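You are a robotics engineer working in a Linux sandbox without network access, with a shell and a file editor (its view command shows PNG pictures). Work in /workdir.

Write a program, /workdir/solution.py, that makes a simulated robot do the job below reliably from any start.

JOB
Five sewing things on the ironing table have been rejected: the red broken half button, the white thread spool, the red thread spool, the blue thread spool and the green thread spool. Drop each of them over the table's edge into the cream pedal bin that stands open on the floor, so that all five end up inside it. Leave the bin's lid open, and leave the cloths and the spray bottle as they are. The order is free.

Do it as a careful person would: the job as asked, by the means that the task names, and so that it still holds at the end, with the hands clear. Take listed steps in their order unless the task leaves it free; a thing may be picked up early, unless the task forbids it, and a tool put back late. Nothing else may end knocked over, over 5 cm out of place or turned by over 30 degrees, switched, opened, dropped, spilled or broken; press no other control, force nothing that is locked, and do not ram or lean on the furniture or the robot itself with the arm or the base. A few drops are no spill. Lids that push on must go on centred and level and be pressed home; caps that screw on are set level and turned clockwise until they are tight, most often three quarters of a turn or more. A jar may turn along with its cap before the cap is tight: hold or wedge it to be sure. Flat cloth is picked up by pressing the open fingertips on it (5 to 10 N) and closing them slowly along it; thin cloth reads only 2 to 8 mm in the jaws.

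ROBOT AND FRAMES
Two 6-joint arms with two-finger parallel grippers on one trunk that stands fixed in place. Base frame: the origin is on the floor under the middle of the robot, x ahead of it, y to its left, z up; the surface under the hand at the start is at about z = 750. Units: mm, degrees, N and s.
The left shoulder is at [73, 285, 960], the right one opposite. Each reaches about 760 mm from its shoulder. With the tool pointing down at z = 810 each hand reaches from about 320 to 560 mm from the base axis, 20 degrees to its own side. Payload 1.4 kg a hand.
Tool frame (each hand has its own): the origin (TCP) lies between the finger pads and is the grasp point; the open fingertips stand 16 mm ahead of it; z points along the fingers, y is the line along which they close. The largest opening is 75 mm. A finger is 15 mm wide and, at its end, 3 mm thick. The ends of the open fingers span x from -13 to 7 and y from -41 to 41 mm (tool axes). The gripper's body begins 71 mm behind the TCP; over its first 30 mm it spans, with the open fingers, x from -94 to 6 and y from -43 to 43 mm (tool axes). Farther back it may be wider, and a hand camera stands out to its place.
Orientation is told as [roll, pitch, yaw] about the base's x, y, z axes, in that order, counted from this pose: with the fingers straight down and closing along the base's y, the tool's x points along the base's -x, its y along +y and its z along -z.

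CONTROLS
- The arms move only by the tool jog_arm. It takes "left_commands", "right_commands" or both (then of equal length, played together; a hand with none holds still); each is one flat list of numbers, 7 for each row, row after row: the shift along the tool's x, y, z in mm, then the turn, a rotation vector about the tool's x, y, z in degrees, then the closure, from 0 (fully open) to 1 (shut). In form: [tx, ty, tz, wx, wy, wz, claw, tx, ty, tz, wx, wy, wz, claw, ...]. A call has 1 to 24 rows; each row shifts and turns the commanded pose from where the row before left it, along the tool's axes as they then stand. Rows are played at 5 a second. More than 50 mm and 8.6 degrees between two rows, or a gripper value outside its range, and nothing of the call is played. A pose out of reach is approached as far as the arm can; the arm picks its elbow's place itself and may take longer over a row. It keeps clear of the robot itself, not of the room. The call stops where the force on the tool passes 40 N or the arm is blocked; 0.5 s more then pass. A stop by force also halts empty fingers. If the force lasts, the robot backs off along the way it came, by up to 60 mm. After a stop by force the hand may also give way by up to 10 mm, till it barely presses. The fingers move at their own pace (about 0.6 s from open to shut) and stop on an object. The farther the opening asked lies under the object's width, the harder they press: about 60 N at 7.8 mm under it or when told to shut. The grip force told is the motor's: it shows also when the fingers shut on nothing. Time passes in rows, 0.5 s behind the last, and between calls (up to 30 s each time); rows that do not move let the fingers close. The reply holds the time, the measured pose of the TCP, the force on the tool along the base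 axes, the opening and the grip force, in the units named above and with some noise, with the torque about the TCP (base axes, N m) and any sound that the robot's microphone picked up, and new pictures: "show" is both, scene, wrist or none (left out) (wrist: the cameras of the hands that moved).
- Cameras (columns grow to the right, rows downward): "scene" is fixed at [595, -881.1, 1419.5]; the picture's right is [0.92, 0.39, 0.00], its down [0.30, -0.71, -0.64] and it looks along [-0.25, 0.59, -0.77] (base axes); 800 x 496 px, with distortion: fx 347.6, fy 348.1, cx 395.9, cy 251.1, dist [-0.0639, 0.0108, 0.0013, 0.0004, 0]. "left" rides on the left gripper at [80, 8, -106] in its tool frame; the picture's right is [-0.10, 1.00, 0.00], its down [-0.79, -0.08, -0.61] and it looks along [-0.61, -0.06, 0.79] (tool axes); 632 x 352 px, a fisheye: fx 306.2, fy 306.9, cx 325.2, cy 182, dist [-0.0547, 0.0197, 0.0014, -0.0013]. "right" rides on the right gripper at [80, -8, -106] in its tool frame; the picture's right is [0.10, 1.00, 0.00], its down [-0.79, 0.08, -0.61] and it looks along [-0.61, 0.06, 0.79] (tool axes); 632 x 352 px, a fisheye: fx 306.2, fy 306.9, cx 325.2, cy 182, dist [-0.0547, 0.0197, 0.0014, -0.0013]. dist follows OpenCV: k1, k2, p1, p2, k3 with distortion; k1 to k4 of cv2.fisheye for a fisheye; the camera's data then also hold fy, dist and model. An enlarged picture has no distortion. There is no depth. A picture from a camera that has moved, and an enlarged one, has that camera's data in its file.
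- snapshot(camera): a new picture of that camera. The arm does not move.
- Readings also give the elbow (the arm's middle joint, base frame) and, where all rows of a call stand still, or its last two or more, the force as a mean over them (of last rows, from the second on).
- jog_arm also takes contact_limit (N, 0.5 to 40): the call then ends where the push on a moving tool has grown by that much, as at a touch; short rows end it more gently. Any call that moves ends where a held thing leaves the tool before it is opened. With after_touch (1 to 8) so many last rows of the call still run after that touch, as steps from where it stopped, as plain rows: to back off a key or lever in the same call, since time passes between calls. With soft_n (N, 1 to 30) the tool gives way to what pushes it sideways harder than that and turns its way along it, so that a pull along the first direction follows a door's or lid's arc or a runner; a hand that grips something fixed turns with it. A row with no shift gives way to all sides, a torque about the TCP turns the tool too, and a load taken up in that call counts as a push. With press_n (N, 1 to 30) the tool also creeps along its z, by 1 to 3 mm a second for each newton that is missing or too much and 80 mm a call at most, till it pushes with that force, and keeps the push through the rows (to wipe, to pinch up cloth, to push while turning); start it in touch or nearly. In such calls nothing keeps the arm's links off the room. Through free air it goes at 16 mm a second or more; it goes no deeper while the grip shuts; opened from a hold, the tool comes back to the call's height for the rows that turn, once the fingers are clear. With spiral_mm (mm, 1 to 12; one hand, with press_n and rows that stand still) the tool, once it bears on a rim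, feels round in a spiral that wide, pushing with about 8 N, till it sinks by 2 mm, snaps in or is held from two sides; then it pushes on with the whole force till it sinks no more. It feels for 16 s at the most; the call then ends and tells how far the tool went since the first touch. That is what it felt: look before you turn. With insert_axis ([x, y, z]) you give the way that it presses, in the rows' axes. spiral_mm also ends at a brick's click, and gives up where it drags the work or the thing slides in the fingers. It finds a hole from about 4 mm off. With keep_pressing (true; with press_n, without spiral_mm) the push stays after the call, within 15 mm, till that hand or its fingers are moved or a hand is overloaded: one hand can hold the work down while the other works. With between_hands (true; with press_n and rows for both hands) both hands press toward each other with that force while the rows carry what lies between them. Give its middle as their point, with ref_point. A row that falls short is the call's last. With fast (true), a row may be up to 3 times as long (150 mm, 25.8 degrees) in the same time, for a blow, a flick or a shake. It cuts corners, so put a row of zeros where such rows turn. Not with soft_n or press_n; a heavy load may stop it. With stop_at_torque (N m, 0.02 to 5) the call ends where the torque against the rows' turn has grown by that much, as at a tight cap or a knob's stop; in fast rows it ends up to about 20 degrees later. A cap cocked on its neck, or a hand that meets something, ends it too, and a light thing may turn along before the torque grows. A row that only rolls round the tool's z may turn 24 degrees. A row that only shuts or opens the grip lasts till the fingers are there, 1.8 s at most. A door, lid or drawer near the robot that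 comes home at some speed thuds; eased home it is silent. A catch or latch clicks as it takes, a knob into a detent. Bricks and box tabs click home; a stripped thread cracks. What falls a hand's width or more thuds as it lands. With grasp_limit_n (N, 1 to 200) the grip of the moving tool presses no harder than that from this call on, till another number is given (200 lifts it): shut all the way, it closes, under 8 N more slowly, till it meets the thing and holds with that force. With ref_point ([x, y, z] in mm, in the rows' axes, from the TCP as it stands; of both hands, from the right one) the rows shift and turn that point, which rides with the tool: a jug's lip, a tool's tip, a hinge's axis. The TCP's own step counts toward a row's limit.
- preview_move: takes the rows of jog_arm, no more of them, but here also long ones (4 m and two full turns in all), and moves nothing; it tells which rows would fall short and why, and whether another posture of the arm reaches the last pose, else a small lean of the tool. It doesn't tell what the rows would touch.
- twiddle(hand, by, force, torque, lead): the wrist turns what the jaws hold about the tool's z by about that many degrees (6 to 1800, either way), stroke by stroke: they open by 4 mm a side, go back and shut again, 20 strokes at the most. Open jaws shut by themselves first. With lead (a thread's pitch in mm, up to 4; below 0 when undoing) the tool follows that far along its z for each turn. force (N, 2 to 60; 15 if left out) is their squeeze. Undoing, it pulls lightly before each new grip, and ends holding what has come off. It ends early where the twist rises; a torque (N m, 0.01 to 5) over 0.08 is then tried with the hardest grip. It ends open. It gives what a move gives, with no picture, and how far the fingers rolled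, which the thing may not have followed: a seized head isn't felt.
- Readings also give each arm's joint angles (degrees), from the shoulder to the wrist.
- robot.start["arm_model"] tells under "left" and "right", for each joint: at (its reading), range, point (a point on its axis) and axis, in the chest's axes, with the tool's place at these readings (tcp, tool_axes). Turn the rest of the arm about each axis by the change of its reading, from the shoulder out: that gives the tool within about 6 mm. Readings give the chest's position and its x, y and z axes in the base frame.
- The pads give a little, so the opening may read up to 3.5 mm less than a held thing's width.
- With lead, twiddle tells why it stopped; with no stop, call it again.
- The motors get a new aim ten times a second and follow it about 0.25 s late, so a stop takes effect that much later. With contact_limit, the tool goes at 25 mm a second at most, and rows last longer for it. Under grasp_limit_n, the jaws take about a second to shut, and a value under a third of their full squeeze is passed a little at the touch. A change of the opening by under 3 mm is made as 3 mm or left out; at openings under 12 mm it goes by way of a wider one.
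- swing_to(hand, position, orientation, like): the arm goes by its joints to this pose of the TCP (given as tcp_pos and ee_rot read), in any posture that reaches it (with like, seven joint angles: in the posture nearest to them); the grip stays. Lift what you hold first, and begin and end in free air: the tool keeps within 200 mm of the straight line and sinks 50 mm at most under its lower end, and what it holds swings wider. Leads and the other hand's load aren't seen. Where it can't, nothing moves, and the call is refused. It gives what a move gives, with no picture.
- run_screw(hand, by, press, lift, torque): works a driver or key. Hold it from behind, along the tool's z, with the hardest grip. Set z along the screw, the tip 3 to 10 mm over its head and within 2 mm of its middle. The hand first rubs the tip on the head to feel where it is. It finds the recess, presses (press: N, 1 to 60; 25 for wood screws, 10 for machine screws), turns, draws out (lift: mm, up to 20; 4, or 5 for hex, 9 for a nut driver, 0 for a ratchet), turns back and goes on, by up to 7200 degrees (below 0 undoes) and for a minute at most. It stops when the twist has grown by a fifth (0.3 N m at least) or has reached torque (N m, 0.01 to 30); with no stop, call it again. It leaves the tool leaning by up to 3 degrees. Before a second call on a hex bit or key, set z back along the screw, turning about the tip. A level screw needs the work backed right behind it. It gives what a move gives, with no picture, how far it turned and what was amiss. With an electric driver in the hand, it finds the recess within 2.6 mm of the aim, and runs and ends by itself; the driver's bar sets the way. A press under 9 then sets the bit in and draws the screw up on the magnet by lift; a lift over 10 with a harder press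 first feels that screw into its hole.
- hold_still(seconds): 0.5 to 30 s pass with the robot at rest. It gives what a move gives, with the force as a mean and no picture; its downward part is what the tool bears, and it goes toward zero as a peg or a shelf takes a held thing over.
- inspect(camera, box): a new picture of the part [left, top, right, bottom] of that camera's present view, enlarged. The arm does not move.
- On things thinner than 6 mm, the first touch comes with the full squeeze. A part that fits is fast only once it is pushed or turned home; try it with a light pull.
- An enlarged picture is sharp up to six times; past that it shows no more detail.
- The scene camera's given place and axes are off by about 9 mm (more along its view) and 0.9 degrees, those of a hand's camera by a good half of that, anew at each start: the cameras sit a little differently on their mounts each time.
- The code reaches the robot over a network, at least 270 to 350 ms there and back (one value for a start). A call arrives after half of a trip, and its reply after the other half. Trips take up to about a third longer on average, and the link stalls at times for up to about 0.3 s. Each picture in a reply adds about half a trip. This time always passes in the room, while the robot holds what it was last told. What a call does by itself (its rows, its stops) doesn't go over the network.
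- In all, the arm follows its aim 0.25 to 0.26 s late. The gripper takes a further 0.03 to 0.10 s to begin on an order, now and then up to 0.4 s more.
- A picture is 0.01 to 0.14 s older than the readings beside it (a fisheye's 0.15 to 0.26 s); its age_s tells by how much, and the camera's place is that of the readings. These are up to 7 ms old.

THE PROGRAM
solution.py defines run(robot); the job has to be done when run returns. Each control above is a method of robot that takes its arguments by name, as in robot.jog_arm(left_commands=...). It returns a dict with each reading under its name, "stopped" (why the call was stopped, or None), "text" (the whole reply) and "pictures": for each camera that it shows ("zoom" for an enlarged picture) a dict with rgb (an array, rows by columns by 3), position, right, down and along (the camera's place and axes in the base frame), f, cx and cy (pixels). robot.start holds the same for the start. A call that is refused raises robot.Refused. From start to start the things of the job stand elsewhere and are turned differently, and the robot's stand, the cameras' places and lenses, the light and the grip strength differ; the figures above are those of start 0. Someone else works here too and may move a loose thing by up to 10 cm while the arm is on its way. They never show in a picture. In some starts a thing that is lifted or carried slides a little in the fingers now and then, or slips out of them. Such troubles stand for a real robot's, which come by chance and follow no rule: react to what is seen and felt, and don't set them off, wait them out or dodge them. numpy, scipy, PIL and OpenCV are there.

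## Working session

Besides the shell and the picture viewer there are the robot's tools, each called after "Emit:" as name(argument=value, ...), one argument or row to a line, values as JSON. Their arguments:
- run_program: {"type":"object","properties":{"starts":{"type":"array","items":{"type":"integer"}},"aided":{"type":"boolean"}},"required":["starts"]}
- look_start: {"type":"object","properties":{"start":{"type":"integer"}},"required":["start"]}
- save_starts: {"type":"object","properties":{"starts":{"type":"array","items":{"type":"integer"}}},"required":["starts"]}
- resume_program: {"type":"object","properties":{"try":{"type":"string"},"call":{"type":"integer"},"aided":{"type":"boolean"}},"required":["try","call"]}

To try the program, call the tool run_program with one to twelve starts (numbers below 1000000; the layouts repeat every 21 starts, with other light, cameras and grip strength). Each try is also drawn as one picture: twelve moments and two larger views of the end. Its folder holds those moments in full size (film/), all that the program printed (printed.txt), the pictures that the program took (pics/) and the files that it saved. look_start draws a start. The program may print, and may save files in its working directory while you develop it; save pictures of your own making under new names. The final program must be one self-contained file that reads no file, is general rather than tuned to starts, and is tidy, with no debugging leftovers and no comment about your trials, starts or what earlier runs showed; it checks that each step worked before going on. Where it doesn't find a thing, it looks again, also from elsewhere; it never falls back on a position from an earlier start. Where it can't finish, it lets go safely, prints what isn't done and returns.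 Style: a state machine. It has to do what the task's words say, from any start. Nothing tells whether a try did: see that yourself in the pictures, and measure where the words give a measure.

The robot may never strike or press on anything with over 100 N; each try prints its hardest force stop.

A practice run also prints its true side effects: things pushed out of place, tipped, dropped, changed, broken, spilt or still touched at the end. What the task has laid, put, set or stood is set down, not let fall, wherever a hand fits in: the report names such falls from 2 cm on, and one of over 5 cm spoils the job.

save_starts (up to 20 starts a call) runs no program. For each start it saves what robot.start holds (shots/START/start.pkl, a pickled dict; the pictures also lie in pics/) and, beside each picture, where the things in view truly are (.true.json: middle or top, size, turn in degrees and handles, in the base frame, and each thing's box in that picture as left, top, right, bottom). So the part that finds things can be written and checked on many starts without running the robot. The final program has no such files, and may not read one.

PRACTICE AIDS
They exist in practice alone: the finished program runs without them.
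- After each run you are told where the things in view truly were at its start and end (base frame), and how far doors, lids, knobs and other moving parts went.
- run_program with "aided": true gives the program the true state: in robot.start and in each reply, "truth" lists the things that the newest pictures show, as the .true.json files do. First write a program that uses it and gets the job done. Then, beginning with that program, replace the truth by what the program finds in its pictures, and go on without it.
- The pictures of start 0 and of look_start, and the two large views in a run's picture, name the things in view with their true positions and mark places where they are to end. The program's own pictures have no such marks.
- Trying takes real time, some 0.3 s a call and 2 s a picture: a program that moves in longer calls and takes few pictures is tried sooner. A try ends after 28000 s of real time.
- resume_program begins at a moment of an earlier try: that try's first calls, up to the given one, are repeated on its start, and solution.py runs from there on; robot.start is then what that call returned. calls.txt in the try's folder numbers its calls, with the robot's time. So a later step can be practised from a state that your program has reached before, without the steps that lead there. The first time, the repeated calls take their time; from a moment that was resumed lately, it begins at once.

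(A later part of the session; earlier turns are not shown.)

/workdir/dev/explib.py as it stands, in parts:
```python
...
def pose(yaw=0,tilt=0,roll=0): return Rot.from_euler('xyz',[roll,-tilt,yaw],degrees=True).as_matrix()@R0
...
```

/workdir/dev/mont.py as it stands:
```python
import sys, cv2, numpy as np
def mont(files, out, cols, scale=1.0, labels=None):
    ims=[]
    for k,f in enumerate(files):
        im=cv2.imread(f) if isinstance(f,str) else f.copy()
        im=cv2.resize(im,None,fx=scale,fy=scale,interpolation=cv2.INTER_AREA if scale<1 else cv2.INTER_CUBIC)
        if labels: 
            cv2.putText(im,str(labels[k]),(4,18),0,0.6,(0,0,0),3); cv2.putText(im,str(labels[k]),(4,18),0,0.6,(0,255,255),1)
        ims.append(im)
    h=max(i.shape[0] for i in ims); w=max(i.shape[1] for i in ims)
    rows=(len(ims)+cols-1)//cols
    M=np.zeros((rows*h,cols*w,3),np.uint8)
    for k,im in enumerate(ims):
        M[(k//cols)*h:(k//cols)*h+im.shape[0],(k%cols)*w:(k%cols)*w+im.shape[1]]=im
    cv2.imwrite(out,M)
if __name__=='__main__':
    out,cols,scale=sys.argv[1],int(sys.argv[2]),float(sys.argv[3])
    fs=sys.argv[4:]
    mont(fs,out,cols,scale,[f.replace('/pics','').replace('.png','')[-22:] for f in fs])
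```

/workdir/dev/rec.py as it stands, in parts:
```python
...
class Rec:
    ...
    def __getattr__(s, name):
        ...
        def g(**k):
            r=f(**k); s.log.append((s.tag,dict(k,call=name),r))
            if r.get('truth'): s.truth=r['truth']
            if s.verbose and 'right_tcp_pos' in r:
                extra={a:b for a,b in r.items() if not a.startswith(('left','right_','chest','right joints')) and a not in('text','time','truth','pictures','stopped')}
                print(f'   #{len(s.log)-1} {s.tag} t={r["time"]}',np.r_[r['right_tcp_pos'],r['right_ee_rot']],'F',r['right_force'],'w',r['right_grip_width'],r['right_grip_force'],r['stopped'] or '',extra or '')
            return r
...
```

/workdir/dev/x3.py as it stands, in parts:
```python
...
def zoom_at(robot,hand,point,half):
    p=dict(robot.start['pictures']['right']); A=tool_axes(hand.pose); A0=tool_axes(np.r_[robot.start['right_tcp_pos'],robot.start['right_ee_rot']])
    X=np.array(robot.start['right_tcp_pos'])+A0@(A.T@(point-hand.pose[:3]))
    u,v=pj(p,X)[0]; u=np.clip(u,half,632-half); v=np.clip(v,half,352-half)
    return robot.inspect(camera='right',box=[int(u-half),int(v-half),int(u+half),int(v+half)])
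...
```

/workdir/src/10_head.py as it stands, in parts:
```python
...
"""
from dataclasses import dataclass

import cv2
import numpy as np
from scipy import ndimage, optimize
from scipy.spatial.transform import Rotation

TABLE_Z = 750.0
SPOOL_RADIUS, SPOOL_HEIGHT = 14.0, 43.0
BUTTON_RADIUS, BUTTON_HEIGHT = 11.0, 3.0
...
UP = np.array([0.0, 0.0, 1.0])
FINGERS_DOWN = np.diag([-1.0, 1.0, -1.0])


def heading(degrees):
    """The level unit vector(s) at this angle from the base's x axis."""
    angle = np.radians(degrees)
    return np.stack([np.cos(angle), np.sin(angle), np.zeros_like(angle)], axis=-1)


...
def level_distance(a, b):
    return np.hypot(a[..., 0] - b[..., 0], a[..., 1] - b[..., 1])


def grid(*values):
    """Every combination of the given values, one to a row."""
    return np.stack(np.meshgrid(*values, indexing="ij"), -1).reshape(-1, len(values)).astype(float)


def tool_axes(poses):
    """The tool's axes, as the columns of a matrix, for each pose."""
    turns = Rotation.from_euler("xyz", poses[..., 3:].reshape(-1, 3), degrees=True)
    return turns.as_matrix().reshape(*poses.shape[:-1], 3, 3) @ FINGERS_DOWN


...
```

```bash
cd /workdir && cat > src/30_view.py <<'EOF'
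# ---------------------------------------------------------------- pictures

class View:
    """A picture of the hand camera, whole or enlarged. Pixels are complex: column + 1j * row."""

    EDGE_FLOOR = 0.03

    def __init__(self, picture, pose, opening, mount=(0.0, 0.0, 0.0)):
        self.picture, self.pose, self.opening = picture, pose, opening
        self.rgb = picture["rgb"].astype(np.float32)
        self.axes = np.array([picture["right"], picture["down"], picture["along"]], float).T
        self.place = picture["position"] + tool_axes(pose) @ mount
        self.focal = picture["f"], picture.get("fy", picture["f"])
        self.middle = complex(picture["cx"], picture["cy"])
        self.fisheye = np.r_[picture["dist"][::-1], 1] if picture.get("model") == "fisheye" else None
        self._edges = {}

    def project(self, points):
        x, y, z = np.moveaxis(((points - self.place) @ self.axes).astype(np.float32), -1, 0)
        if self.fisheye is None:
            scale = 1 / np.maximum(z, 1)
        else:
            aside = np.hypot(x, y) + 1e-6
            angle = np.arctan2(aside, z)
            scale = np.minimum(angle, 1.5)
            scale = scale * np.polyval(self.fisheye.astype(np.float32), scale ** 2) / aside
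        return self.middle + scale * (self.focal[0] * x + 1j * self.focal[1] * y)

    def sample(self, image, pixels):
        """The image's values at the pixels; 0 outside of it."""
        flat = np.asarray(pixels, np.complex64).ravel()
        rows = np.resize(flat, (len(flat) // 1000 + 1, 1000))
        values = cv2.remap(image, rows.real, rows.imag, cv2.INTER_LINEAR)
        return values.reshape(-1, *image.shape[2:])[:len(flat)].reshape(pixels.shape + image.shape[2:])

    def from_tool(self, points):
        return self.pose[:3] + points @ tool_axes(self.pose).T

    @cached_property
    def open_part(self):
        """1 where the room is seen, 0 on the gripper and outside of the lens's circle."""
        height, width = self.rgb.shape[:2]
        mask = np.ones((height, width), np.float32)
        if self.fisheye is not None:
            pixels = np.arange(width) + 1j * np.arange(height)[:, None]
            mask *= np.abs(pixels - self.middle) < 1.03 * self.focal[0]
        for side in (1, -1):
            corners = (FINGER_CORNERS + [0, self.opening / 2, 0]) * [1, side, 1]
            pixels = self.project(self.from_tool(corners))
            hull = cv2.convexHull(np.c_[pixels.real, pixels.imag].round().astype(np.int32))
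            cv2.fillConvexPoly(mask, hull, 0)
        return cv2.erode(mask, np.ones((5, 5)))

    @cached_property
    def all_edges(self):
        """Each edge's direction, as a unit vector of twice its angle, whatever its contrast."""
        smooth = np.log(cv2.GaussianBlur(self.rgb, (0, 0), 1.0) + 15)
        along = (cv2.Sobel(smooth, -1, 0, 1) - 1j * cv2.Sobel(smooth, -1, 1, 0)) / 8
        strongest = cv2.dilate((np.abs(along) ** 2).sum(-1), np.ones((5, 5)))
        field = (along ** 2).sum(-1) / (strongest + self.EDGE_FLOOR ** 2)
        return np.dstack([field.real, field.imag])

    def agreement(self, outline, blur, on_gripper=False):
        """How well the picture's edges run along an outline: about 1 if they all do, 0 by chance."""
        if (blur, on_gripper) not in self._edges:
            field = self.all_edges if on_gripper else self.all_edges * self.open_part[..., None]
            self._edges[blur, on_gripper] = cv2.GaussianBlur(field, (0, 0), blur) * math.hypot(1, blur)
        points, directions, weights = outline
        pixels = self.project(points)
        steps = (self.project(points + directions) - pixels) ** 2
        field = self.sample(self._edges[blur, on_gripper], pixels)
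        along = (field[..., 0] * steps.real + field[..., 1] * steps.imag) / (np.abs(steps) + 1e-6)
        return (along * weights).sum(-1) / np.sum(np.broadcast_to(weights, along.shape), -1)


EOF
python3 - <<'EOF'
s=open('/workdir/src/10_head.py').read()
s=s.replace("from dataclasses import dataclass\n","import math\nfrom dataclasses import dataclass\nfrom functools import cached_property\n")
s=s.replace("from scipy import ndimage, optimize\n","")
s=s.replace("FINGERS_DOWN = np.diag([-1.0, 1.0, -1.0])\n","""FINGERS_DOWN = np.diag([-1.0, 1.0, -1.0])

# A finger in the tool frame, with y counted outward from its pad.
FINGER_INNER_EDGE = np.array([[6, 0, 15], [-5, 0, 15.3], [-14, 0.3, 5.5], [-25, 1, -8]])
FINGER_OUTER_EDGE = np.array([[6, 3, 15], [6, 7.5, -11.5], [6, 14, -28.4]])
FINGER_CORNERS = np.vstack([FINGER_INNER_EDGE, FINGER_OUTER_EDGE,
                            [[6, 28, -45], [6, 28, -71], [6, 0, -71], [-90, 0, -71], [-90, 0, -45]]])
""")
s+='''def breed(cost, starts, spread, rounds=20, brood=80):
    """Look for the cheapest values: keep the best, and vary them less and less.

    `cost` takes a batch of trials and the present share of `spread`.
    """
    random = np.random.default_rng(0)
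    best = starts[np.argsort(cost(starts, 1.0))[:12]]
    for share in np.geomspace(1.0, 0.05, rounds):
        first, second, third = best[random.integers(len(best), size=(3, brood))]
        noise = random.normal(size=first.shape) * (random.random(first.shape) < 0.6)
        trials = np.concatenate([best, first + (second - third) / 2 + share * noise * spread])
        costs = cost(trials, share)
        best = trials[np.argsort(costs)[:8]]
    return best[0], costs.min()


'''
open('/workdir/src/10_head.py','w').write(s)
EOF
cat > dev/lg.py <<'EOF'
import pickle,sys,cv2,numpy as np,glob,os,time,json
sys.path.insert(0,'/workdir/dev')
from mont import mont
np.set_printoptions(precision=1,suppress=True,linewidth=200)
SRC=''.join(open(f).read() for f in sorted(glob.glob('/workdir/src/*.py')))
exec(SRC)
def load(run): return pickle.load(open(f'/workdir/runs/{run}/log.pkl','rb'))
def pics(run,tags=None,mount=(0,0,0)):
    out=[]; pose=None
    for i,(tag,k,r) in enumerate(load(run)):
        if 'right_tcp_pos' in r: pose=np.r_[r['right_tcp_pos'],r['right_ee_rot']]; w=r['right_grip_width']; q=r['right_joint angles']
        for c,p in (r.get('pictures') or {}).items():
            if c in('right','zoom') and (tags is None or tag in tags or f'{tag}:{c}' in tags):
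                v=View(p,pose,w,np.array(mount,float)); v.name=f'{run[4:].replace("start","s")} {i} {tag}'; v.truth=r.get('truth'); v.q=q; v.tag=tag; v.cam=c; out.append(v)
    return out
def bgr(v): return cv2.cvtColor(v.picture['rgb'],cv2.COLOR_RGB2BGR)
def draw(v,pts,im=None,col=(0,255,255),w=None,r=1):
    im=bgr(v) if im is None else im
    px=v.project(pts).ravel(); w=np.ones(len(px)) if w is None else np.broadcast_to(w,pts.shape[:-1]).ravel()
    for p,k in zip(px,w):
        if k>0 and abs(p)<5000: cv2.circle(im,(int(round(p.real)),int(round(p.imag))),r,col,-1)
    return im
def show(P,out,cols,scale,ims=None): mont(ims or [bgr(v) for v in P],'/workdir/view/'+out,cols,scale,[v.name for v in P])
RUNS=[os.path.basename(os.path.dirname(f)) for f in sorted(glob.glob('/workdir/runs/00[5-7]*/log.pkl')) if os.path.getsize(f)>1e7]
EOF
cat > src/32_shapes.py <<'EOF'
# ---------------------------------------------------------------- outlines of the things
# An outline is (points, directions, weights); leading axes run over the trials of a fit.

def unit(vectors):
    return vectors / (np.linalg.norm(vectors, axis=-1, keepdims=True) + 1e-9)


def joined(*outlines):
    parts = [np.broadcast_arrays(points, directions, np.asarray(weights, float)[..., None])
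             for points, directions, weights in outlines]
    points, directions, weights = (np.concatenate(part, axis=-2) for part in zip(*parts))
    return points, directions, weights[..., 0]


def arc(centre, first, second, radius, count, span=360):
    """Part of a circle in the plane of two unit vectors, with its middle toward the first."""
    cos, sin, _ = heading(span * ((np.arange(count) + 0.5) / count - 0.5)).T[..., None]
    first, second = first[..., None, :], second[..., None, :]
    return centre[..., None, :] + radius * (cos * first + sin * second), cos * second - sin * first, 1


def line(start, end, count):
    step = (end - start)[..., None, :]
    return start[..., None, :] + step * (np.arange(count)[:, None] + 0.5) / count, unit(step), 1


def finger_outline(opening):
    edges = [(edge + [0, opening / 2, 0]) * [1, side, 1]
             for edge in (FINGER_INNER_EDGE, FINGER_OUTER_EDGE) for side in (1, -1)]
    edges += [np.array([inner[0], outer[0]]) for inner, outer in zip(edges[:2], edges[2:])]
    return joined(*[line(a, b, int(np.linalg.norm(b - a) / 2) + 3)
                    for edge in edges for a, b in zip(edge, edge[1:])])


def spool_outline(middle, axis, eye):
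    """The flanges, the hole and the thread's sides, as far as they are seen from `eye`."""
    axis = axis * np.where(((eye - middle) * axis).sum(-1, keepdims=True) < 0, -1, 1)
    aside = unit(np.cross(axis, eye - middle))
    facing = np.cross(aside, axis)
    near, far = middle + axis * SPOOL_HEIGHT / 2, middle - axis * SPOOL_HEIGHT / 2
    rim = FLANGE_THICKNESS * axis
    points, directions, _ = joined(
        arc(near - rim, facing, aside, SPOOL_RADIUS, 10, 150),
        arc(far + rim, facing, aside, SPOOL_RADIUS, 14, 200),
        arc(far, facing, aside, SPOOL_RADIUS, 12, 170),
        *[line(near - rim + side * aside, far + rim + side * aside, 14)
          for side in (THREAD_RADIUS, -THREAD_RADIUS)])
    rays = points - eye
    reach = ((near - eye) * axis).sum(-1)[..., None] / ((rays * axis[..., None, :]).sum(-1) - 1e-6)
    off_face = np.linalg.norm(eye + rays * reach[..., None] - near[..., None, :], axis=-1)
    return joined((points, directions, np.clip(off_face - SPOOL_RADIUS, 0, 1)),
                  arc(near, facing, aside, SPOOL_RADIUS, 40), arc(near, facing, aside, HOLE_RADIUS, 14))


EOF
sed -i 's/^SPOOL_RADIUS, SPOOL_HEIGHT = 14.0, 43.0/SPOOL_RADIUS, SPOOL_HEIGHT = 14.0, 43.0\nTHREAD_RADIUS, HOLE_RADIUS, FLANGE_THICKNESS = 12.6, 3.2, 3.0/' src/10_head.py
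cat > dev/t1.py <<'EOF'
from lg import *
def blur_for(share,most): return float(2**np.round(np.log2(max(share*most,1))))
def calib(views):
    def cost(t,share):
        s=0
        for v in views:
            p,d,w=finger_outline(v.opening); A=tool_axes(v.pose)
            s=s+v.agreement((v.from_tool(p-t[:,None]),d@A.T,w),blur_for(share,3),True)
        return -s/len(views)
    a=np.arange(-12,12.1,2)
    return breed(cost,grid(a,a,a),[2,2,2])
M={}; ims=[]; P=[]
for run in RUNS:
    V=pics(run,['start','survey']); t=time.time()
    m,c=calib(V); M[run]=m
    print(run,m,round(c,2),round(time.time()-t,1),[calib([v])[0].round(1).tolist() for v in V[1:4]])
    v=pics(run,['at'],m)[0]; P.append(v)
    im=draw(v,v.from_tool(finger_outline(v.opening)[0]),r=2); ims.append(im)
pickle.dump(M,open('/workdir/dev/mounts.pkl','wb'))
show(P,'a.png',5,0.55,ims)
EOF
cd dev && python3 t1.py
```

```text
005_start0 [-5.5 -5.2 12.5] -0.71 0.4 [[-5.3, -5.3, 12.6], [-5.6, -5.2, 12.3], [-5.2, -5.0, 12.6]]
005_start19 [ 1.2  1.2 -4.7] -0.64 0.3 [[1.6, 1.1, -4.6], [1.1, 1.4, -5.4], [1.0, 1.3, -5.1]]
005_start2 [ 8.  -2.1 -3.1] -0.66 0.4 [[7.6, -1.4, -4.4], [7.8, -2.0, -3.3], [7.8, -2.1, -2.9]]
006_start1 [ 3.1  4.4 -9.2] -0.67 0.3 [[3.0, 4.8, -9.6], [3.0, 4.6, -9.2], [3.1, 4.0, -8.7]]
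006_start40 [ 2.9  4.7 -2.1] -0.57 0.3 [[3.0, 5.1, -1.6], [3.2, 4.6, -3.0], [2.7, 4.8, -1.5]]
006_start9 [ 3.8  4.6 -4.5] -0.67 0.3 [[3.5, 4.2, -5.0], [3.7, 4.7, -4.3], [3.7, 4.5, -3.9]]
007_start11 [ 3.6 -3.4 -7.2] -0.7 0.3 [[3.5, -3.2, -8.1], [3.8, -3.6, -7.5], [3.5, -3.3, -6.9]]
007_start14 [ 0.2  0.3 -5.2] -0.68 0.3 [[0.9, 0.2, -7.7], [0.1, 0.2, -5.0], [0.1, 0.6, -4.8]]
007_start18 [-3.8 -7.4  3.8] -0.65 0.3 [[-3.3, -6.8, 2.8], [-3.9, -7.4, 3.9], [-3.5, -7.5, 4.4]]
007_start22 [-0.3 -1.5 -4.6] -0.62 0.3 [[-1.4, -2.0, -5.0], [-0.1, -1.6, -5.0], [-0.2, -1.6, -4.5]]
007_start3 [ 2.7 -5.6 -0.4] -0.67 0.3 [[9.7, -5.1, 4.2], [2.7, -5.5, 0.1], [2.5, -5.6, -0.4]]
007_start4 [ 7.1  0.8 -4.7] -0.57 0.3 [[7.2, 1.5, -5.9], [7.1, 0.8, -4.5], [6.9, 0.5, -4.3]]
007_start5 [ 0.2  0.9 -9.6] -0.71 0.3 [[0.0, 1.5, -10.1], [0.3, 1.0, -10.1], [0.1, 0.7, -8.6]]
007_start7 [0.9 9.8 0.8] -0.67 0.3 [[1.2, 9.3, -0.1], [0.3, 9.5, 0.9], [0.9, 9.8, 1.0]]
```

View /workdir/view/a.png

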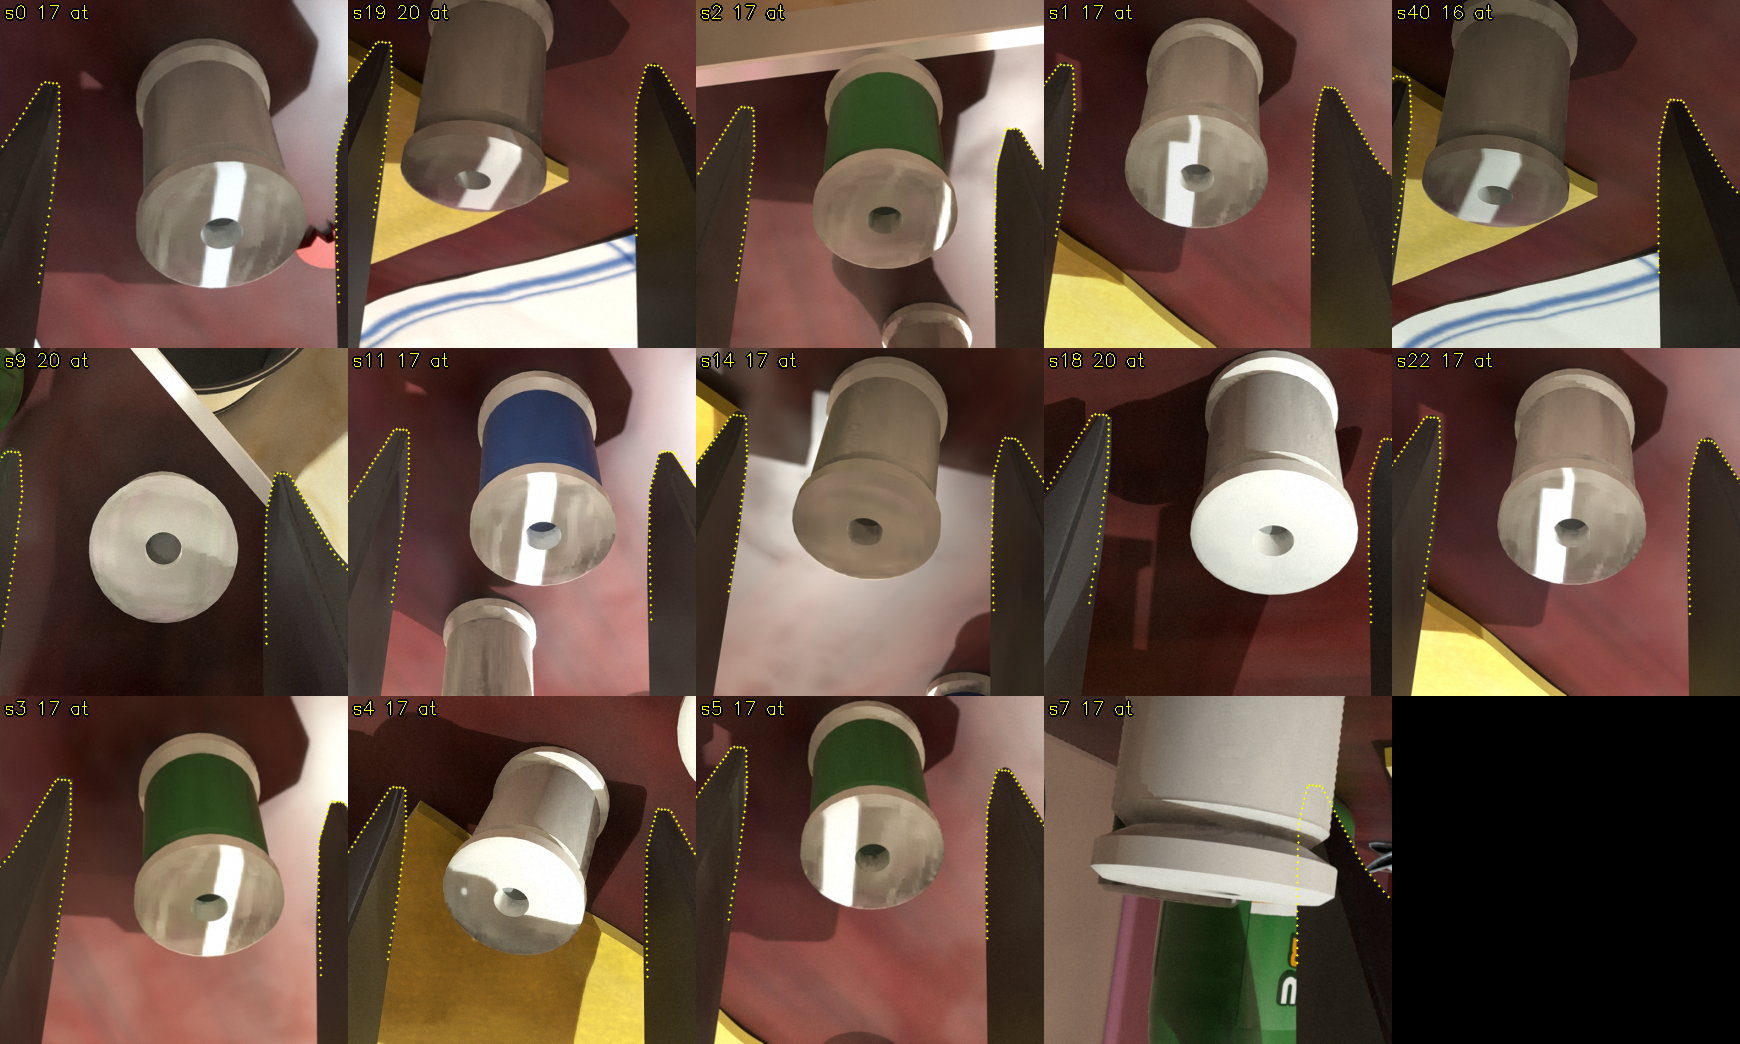

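```bash
cd /workdir && cat > dev/t2.py <<'EOF'
from lg import *
M=pickle.load(open('/workdir/dev/mounts.pkl','rb'))
def blur_for(share,most): return float(2**np.round(np.log2(max(share*most,1))))
def fit_spool(v,middle,axis,reach):
    end=middle+axis*SPOOL_HEIGHT/2
    ray=unit(end-v.place); aside=unit(np.cross(ray,v.axes[:,1])); basis=np.array([aside,np.cross(ray,aside),ray])
    lean=unit(np.cross(axis,aside)); leans=np.array([lean,np.cross(axis,lean)])
    def shape(t):
        a=unit(axis+np.radians(t[...,3:])@leans)
        return end+t[...,:3]@basis-a*SPOOL_HEIGHT/2,a
    def cost(t,share):
        return -v.agreement(spool_outline(*shape(t),v.place),blur_for(share,6))+0.002*(t[:,3:]**2).sum(1)/9
    s=np.arange(-reach,reach+.1,1.5)
    t,c=breed(cost,grid(s,s,[-8,8],[0],[0]),[1,1,6,3,3],rounds=26)
    return *shape(t),-c,t
ims=[];P=[];R=[]
for run in RUNS:
    V=pics(run,['pre:zoom','at'],M[run]); log=load(run)
    for v in V:
        i=int(v.name.split()[1])
        S=[np.array(t['centre']) for t in v.truth if 'spool' in t['name']]
        g=v.pose[:3]+tool_axes(v.pose)[:,2]*(75 if v.tag=='pre' else 0)
        if not S: continue
        s=min(S,key=lambda q:level_distance(q,g))+[0,0,.5]
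        t0=time.time(); m,a,sc,t=fit_spool(v,s,UP,24 if v.tag=='pre' else 14)
        print(v.name,'err',m-s,'tilt',np.degrees(a[:2]),'score %.2f'%sc,'t %.1f'%(time.time()-t0),'pose',v.pose[3:].round())
        o=spool_outline(m,a,v.place); ims.append(draw(v,o[0],w=o[2],r=3)); P.append(v); v.name+=' %.2f'%sc
        R.append((run,v.tag,v.pose,v.q,m,a,s,sc))
pickle.dump(R,open('/workdir/dev/spoolfits.pkl','wb'))
o=np.argsort([r[-1] for r in R])[:32]
show([P[k] for k in o],'a.png',8,0.38,[ims[k] for k in o])
EOF
cd dev && python3 t2.py | awk 'NR<=56'
```

```text
s0 14 pre err [ 4.8 -1.2 -1.5] tilt [-2.7  1.5] score 0.64 t 0.2 pose [ 0.  0. 19.]
s0 17 at err [ 0.8  1.4 -0.9] tilt [-1.7  2. ] score 0.48 t 0.1 pose [-0. -0. 18.]
s0 32 pre err [ 4.   6.7 -0.5] tilt [-2.9 -0.3] score 0.62 t 0.2 pose [-0.  0. 43.]
s0 36 at err [ 1.2  8.2 -1.2] tilt [-3.4 -0.3] score 0.48 t 0.1 pose [ 0. -0. 44.]
s0 51 pre err [2.5 6.  1.8] tilt [-2.4  1. ] score 0.69 t 0.2 pose [ 0. -5. 27.]
s0 54 at err [-1.3  8.2  2.6] tilt [-4.3 -0.7] score 0.45 t 0.1 pose [ 0. -5. 28.]
s0 69 pre err [3.1 7.1 4. ] tilt [-2.8  0.7] score 0.66 t 0.2 pose [  0. -20.  32.]
s0 71 at err [ 1.2 11.8  2.3] tilt [-2.   1.5] score 0.37 t 0.1 pose [ -0. -20.  34.]
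s19 14 pre err [-0.1 -8.3 -5.3] tilt [ 2.4 -0.1] score 0.53 t 0.1 pose [  0. -15.  39.]
s19 20 at err [ 2.6 -8.1 -2.1] tilt [3.5 0.8] score 0.42 t 0.1 pose [ -0. -15.  38.]
s19 35 pre err [-3.3 -8.1  1.5] tilt [3.1 0.2] score 0.68 t 0.2 pose [ 0. -0. 43.]
s19 41 at err [ 1.5 -8.1  1.9] tilt [4.1 1.2] score 0.59 t 0.1 pose [ 0.  0. 44.]
s19 57 pre err [  0.9 -10.2  -4.5] tilt [2.9 1. ] score 0.60 t 0.2 pose [  0. -24.  55.]
s19 63 at err [ 4.2 -8.  -3.7] tilt [2.4 0.3] score 0.44 t 0.1 pose [  0. -25.  55.]
s19 78 pre err [  0.7 -11.3   0.4] tilt [2.6 0.6] score 0.64 t 0.2 pose [  0. -10.  63.]
s19 80 at err [ 3.9 -9.8  3.1] tilt [ 0.5 -3.2] score 0.47 t 0.1 pose [  0. -10.  64.]
s2 14 pre err [-0.2  1.2 -0.3] tilt [-0.3 -0.6] score 0.63 t 0.2 pose [-0.  0. 32.]
s2 17 at err [-1.9 -0.  -0.4] tilt [-0.2 -0.5] score 0.47 t 0.1 pose [-0. -0. 32.]
s2 30 pre err [ 1.5  1.1 -0.9] tilt [-1.5 -1.2] score 0.69 t 0.2 pose [-0. -0. 19.]
s2 33 at err [-1.  -0.3 -0.4] tilt [-0.2 -0.8] score 0.57 t 0.1 pose [-0.  0. 18.]
s2 47 pre err [-0.4  3.6  0.2] tilt [-0.3 -0.9] score 0.61 t 0.2 pose [0. 0. 6.]
s2 50 at err [-1.5  1.1 -0.5] tilt [-0.1 -0.9] score 0.52 t 0.1 pose [ 0. -0.  7.]
s2 64 pre err [-1.9  7.7  1.3] tilt [-0.7 -2.3] score 0.59 t 0.2 pose [ 0. -0. 35.]
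s2 67 at err [-2.5  4.9  1. ] tilt [ 0.5 -1.3] score 0.56 t 0.1 pose [ 0. -0. 35.]
s1 14 pre err [ 1.   1.8 -1.6] tilt [-1.3 -1.5] score 0.60 t 0.2 pose [-0.  0.  1.]
s1 17 at err [-1.   0.7 -0.8] tilt [-0.  -1.6] score 0.52 t 0.1 pose [-0. -0.  0.]
s1 34 pre err [-2.5  7.2 -0.5] tilt [-0.1 -2.4] score 0.58 t 0.2 pose [ 0. -0. 34.]
s1 40 at err [-1.9  2.8  0. ] tilt [ 1.  -1.6] score 0.49 t 0.1 pose [ 0.  0. 35.]
s1 56 pre err [-0.3  6.6 -0.7] tilt [-0.9 -2.3] score 0.68 t 0.2 pose [-0. -6. 24.]
s1 62 at err [-1.8  2.9  0.3] tilt [ 0.5 -1.9] score 0.54 t 0.1 pose [ 0. -5. 24.]
s1 80 pre err [2.4 7.7 1.5] tilt [-1.8 -2.4] score 0.61 t 0.2 pose [  1. -30.  24.]
s1 83 at err [2.8 5.1 2.4] tilt [1.8 0.1] score 0.37 t 0.1 pose [ -0. -30.  26.]
s40 14 pre err [-0.2 -8.7 -4.3] tilt [ 2.3 -0.2] score 0.50 t 0.1 pose [  0. -15.  39.]
s40 16 at err [ 2.  -8.5  0.1] tilt [ 0.5 -1. ] score 0.42 t 0.1 pose [  0. -15.  38.]
s40 31 pre err [-3.3 -8.6  2.5] tilt [3.9 1.1] score 0.63 t 0.2 pose [ 0. -0. 43.]
s40 34 at err [ 0.8 -7.1  2.2] tilt [4.  1.1] score 0.54 t 0.1 pose [ 0. -0. 44.]
s40 49 pre err [-0.7 -9.8 -3.1] tilt [2.7 1.3] score 0.54 t 0.2 pose [ -0. -25.  54.]
s40 51 at err [ 3.4 -7.6 -1.3] tilt [2.1 0.6] score 0.39 t 0.1 pose [  0. -25.  55.]
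s40 66 pre err [  0.1 -12.6   2.4] tilt [3.2 2.1] score 0.60 t 0.2 pose [  0. -10.  63.]
s40 72 at err [ 4.7 -9.8  3.3] tilt [-0.  -3.3] score 0.42 t 0.1 pose [  0. -10.  64.]
s9 14 pre err [ 1.5  6.2 -1.5] tilt [-3.8  2.7] score 0.70 t 0.2 pose [-8. 29. 86.]
s9 20 at err [-1.9  3.7  0.4] tilt [-3.5 -2.7] score 0.71 t 0.1 pose [-7. 30. 87.]
s9 34 pre err [ 4.3 13.  -0.3] tilt [-4.4 -2.3] score 0.64 t 0.2 pose [ 0. -1. 24.]
s9 37 at err [-1.5  9.5 -1. ] tilt [-3.3 -1.7] score 0.48 t 0.1 pose [-0.  0. 25.]
s9 52 pre err [4.4 8.8 0. ] tilt [-3.8 -1.3] score 0.64 t 0.2 pose [ 0.  1. 15.]
s9 56 at err [ 0.5  6.9 -1.6] tilt [-4.9 -2. ] score 0.49 t 0.1 pose [ 0. -0. 15.]
s9 71 pre err [-1.9 18.9 -1.5] tilt [-3.1 -3.7] score 0.58 t 0.2 pose [ 0.  6. 44.]
s9 74 at err [-5.7 15.8 -2.2] tilt [-2.8 -4.3] score 0.42 t 0.1 pose [ 0.  5. 44.]
s11 14 pre err [-0.1 -1.6  0.4] tilt [-0.4  0.7] score 0.63 t 0.2 pose [ 0.  1. 12.]
s11 17 at err [-1.9 -0.4 -0.3] tilt [-0.2  0.7] score 0.50 t 0.1 pose [-0. -1. 12.]
s11 32 pre err [ 0.3 -0.9  0. ] tilt [-0.4  0.3] score 0.59 t 0.2 pose [-0. -4. 44.]
s11 35 at err [-1.5  0.3 -0. ] tilt [-0.3  0.5] score 0.44 t 0.1 pose [-0. -5. 44.]
s11 48 pre err [-1.   2.1 -0.4] tilt [-1.1 -0.2] score 0.65 t 0.2 pose [-0.  5. 23.]
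s11 50 at err [-3.   1.9  0.2] tilt [-0.2  0.4] score 0.51 t 0.1 pose [-0.  5. 24.]
s11 64 pre err [ 0.5  2.1 -0.4] tilt [-1.5 -0.4] score 0.67 t 0.2 pose [-0.  0. 19.]
s11 69 at err [-2.7  1.8  0. ] tilt [-0.3  0.3] score 0.55 t 0.1 pose [ 0. -0. 20.]
```

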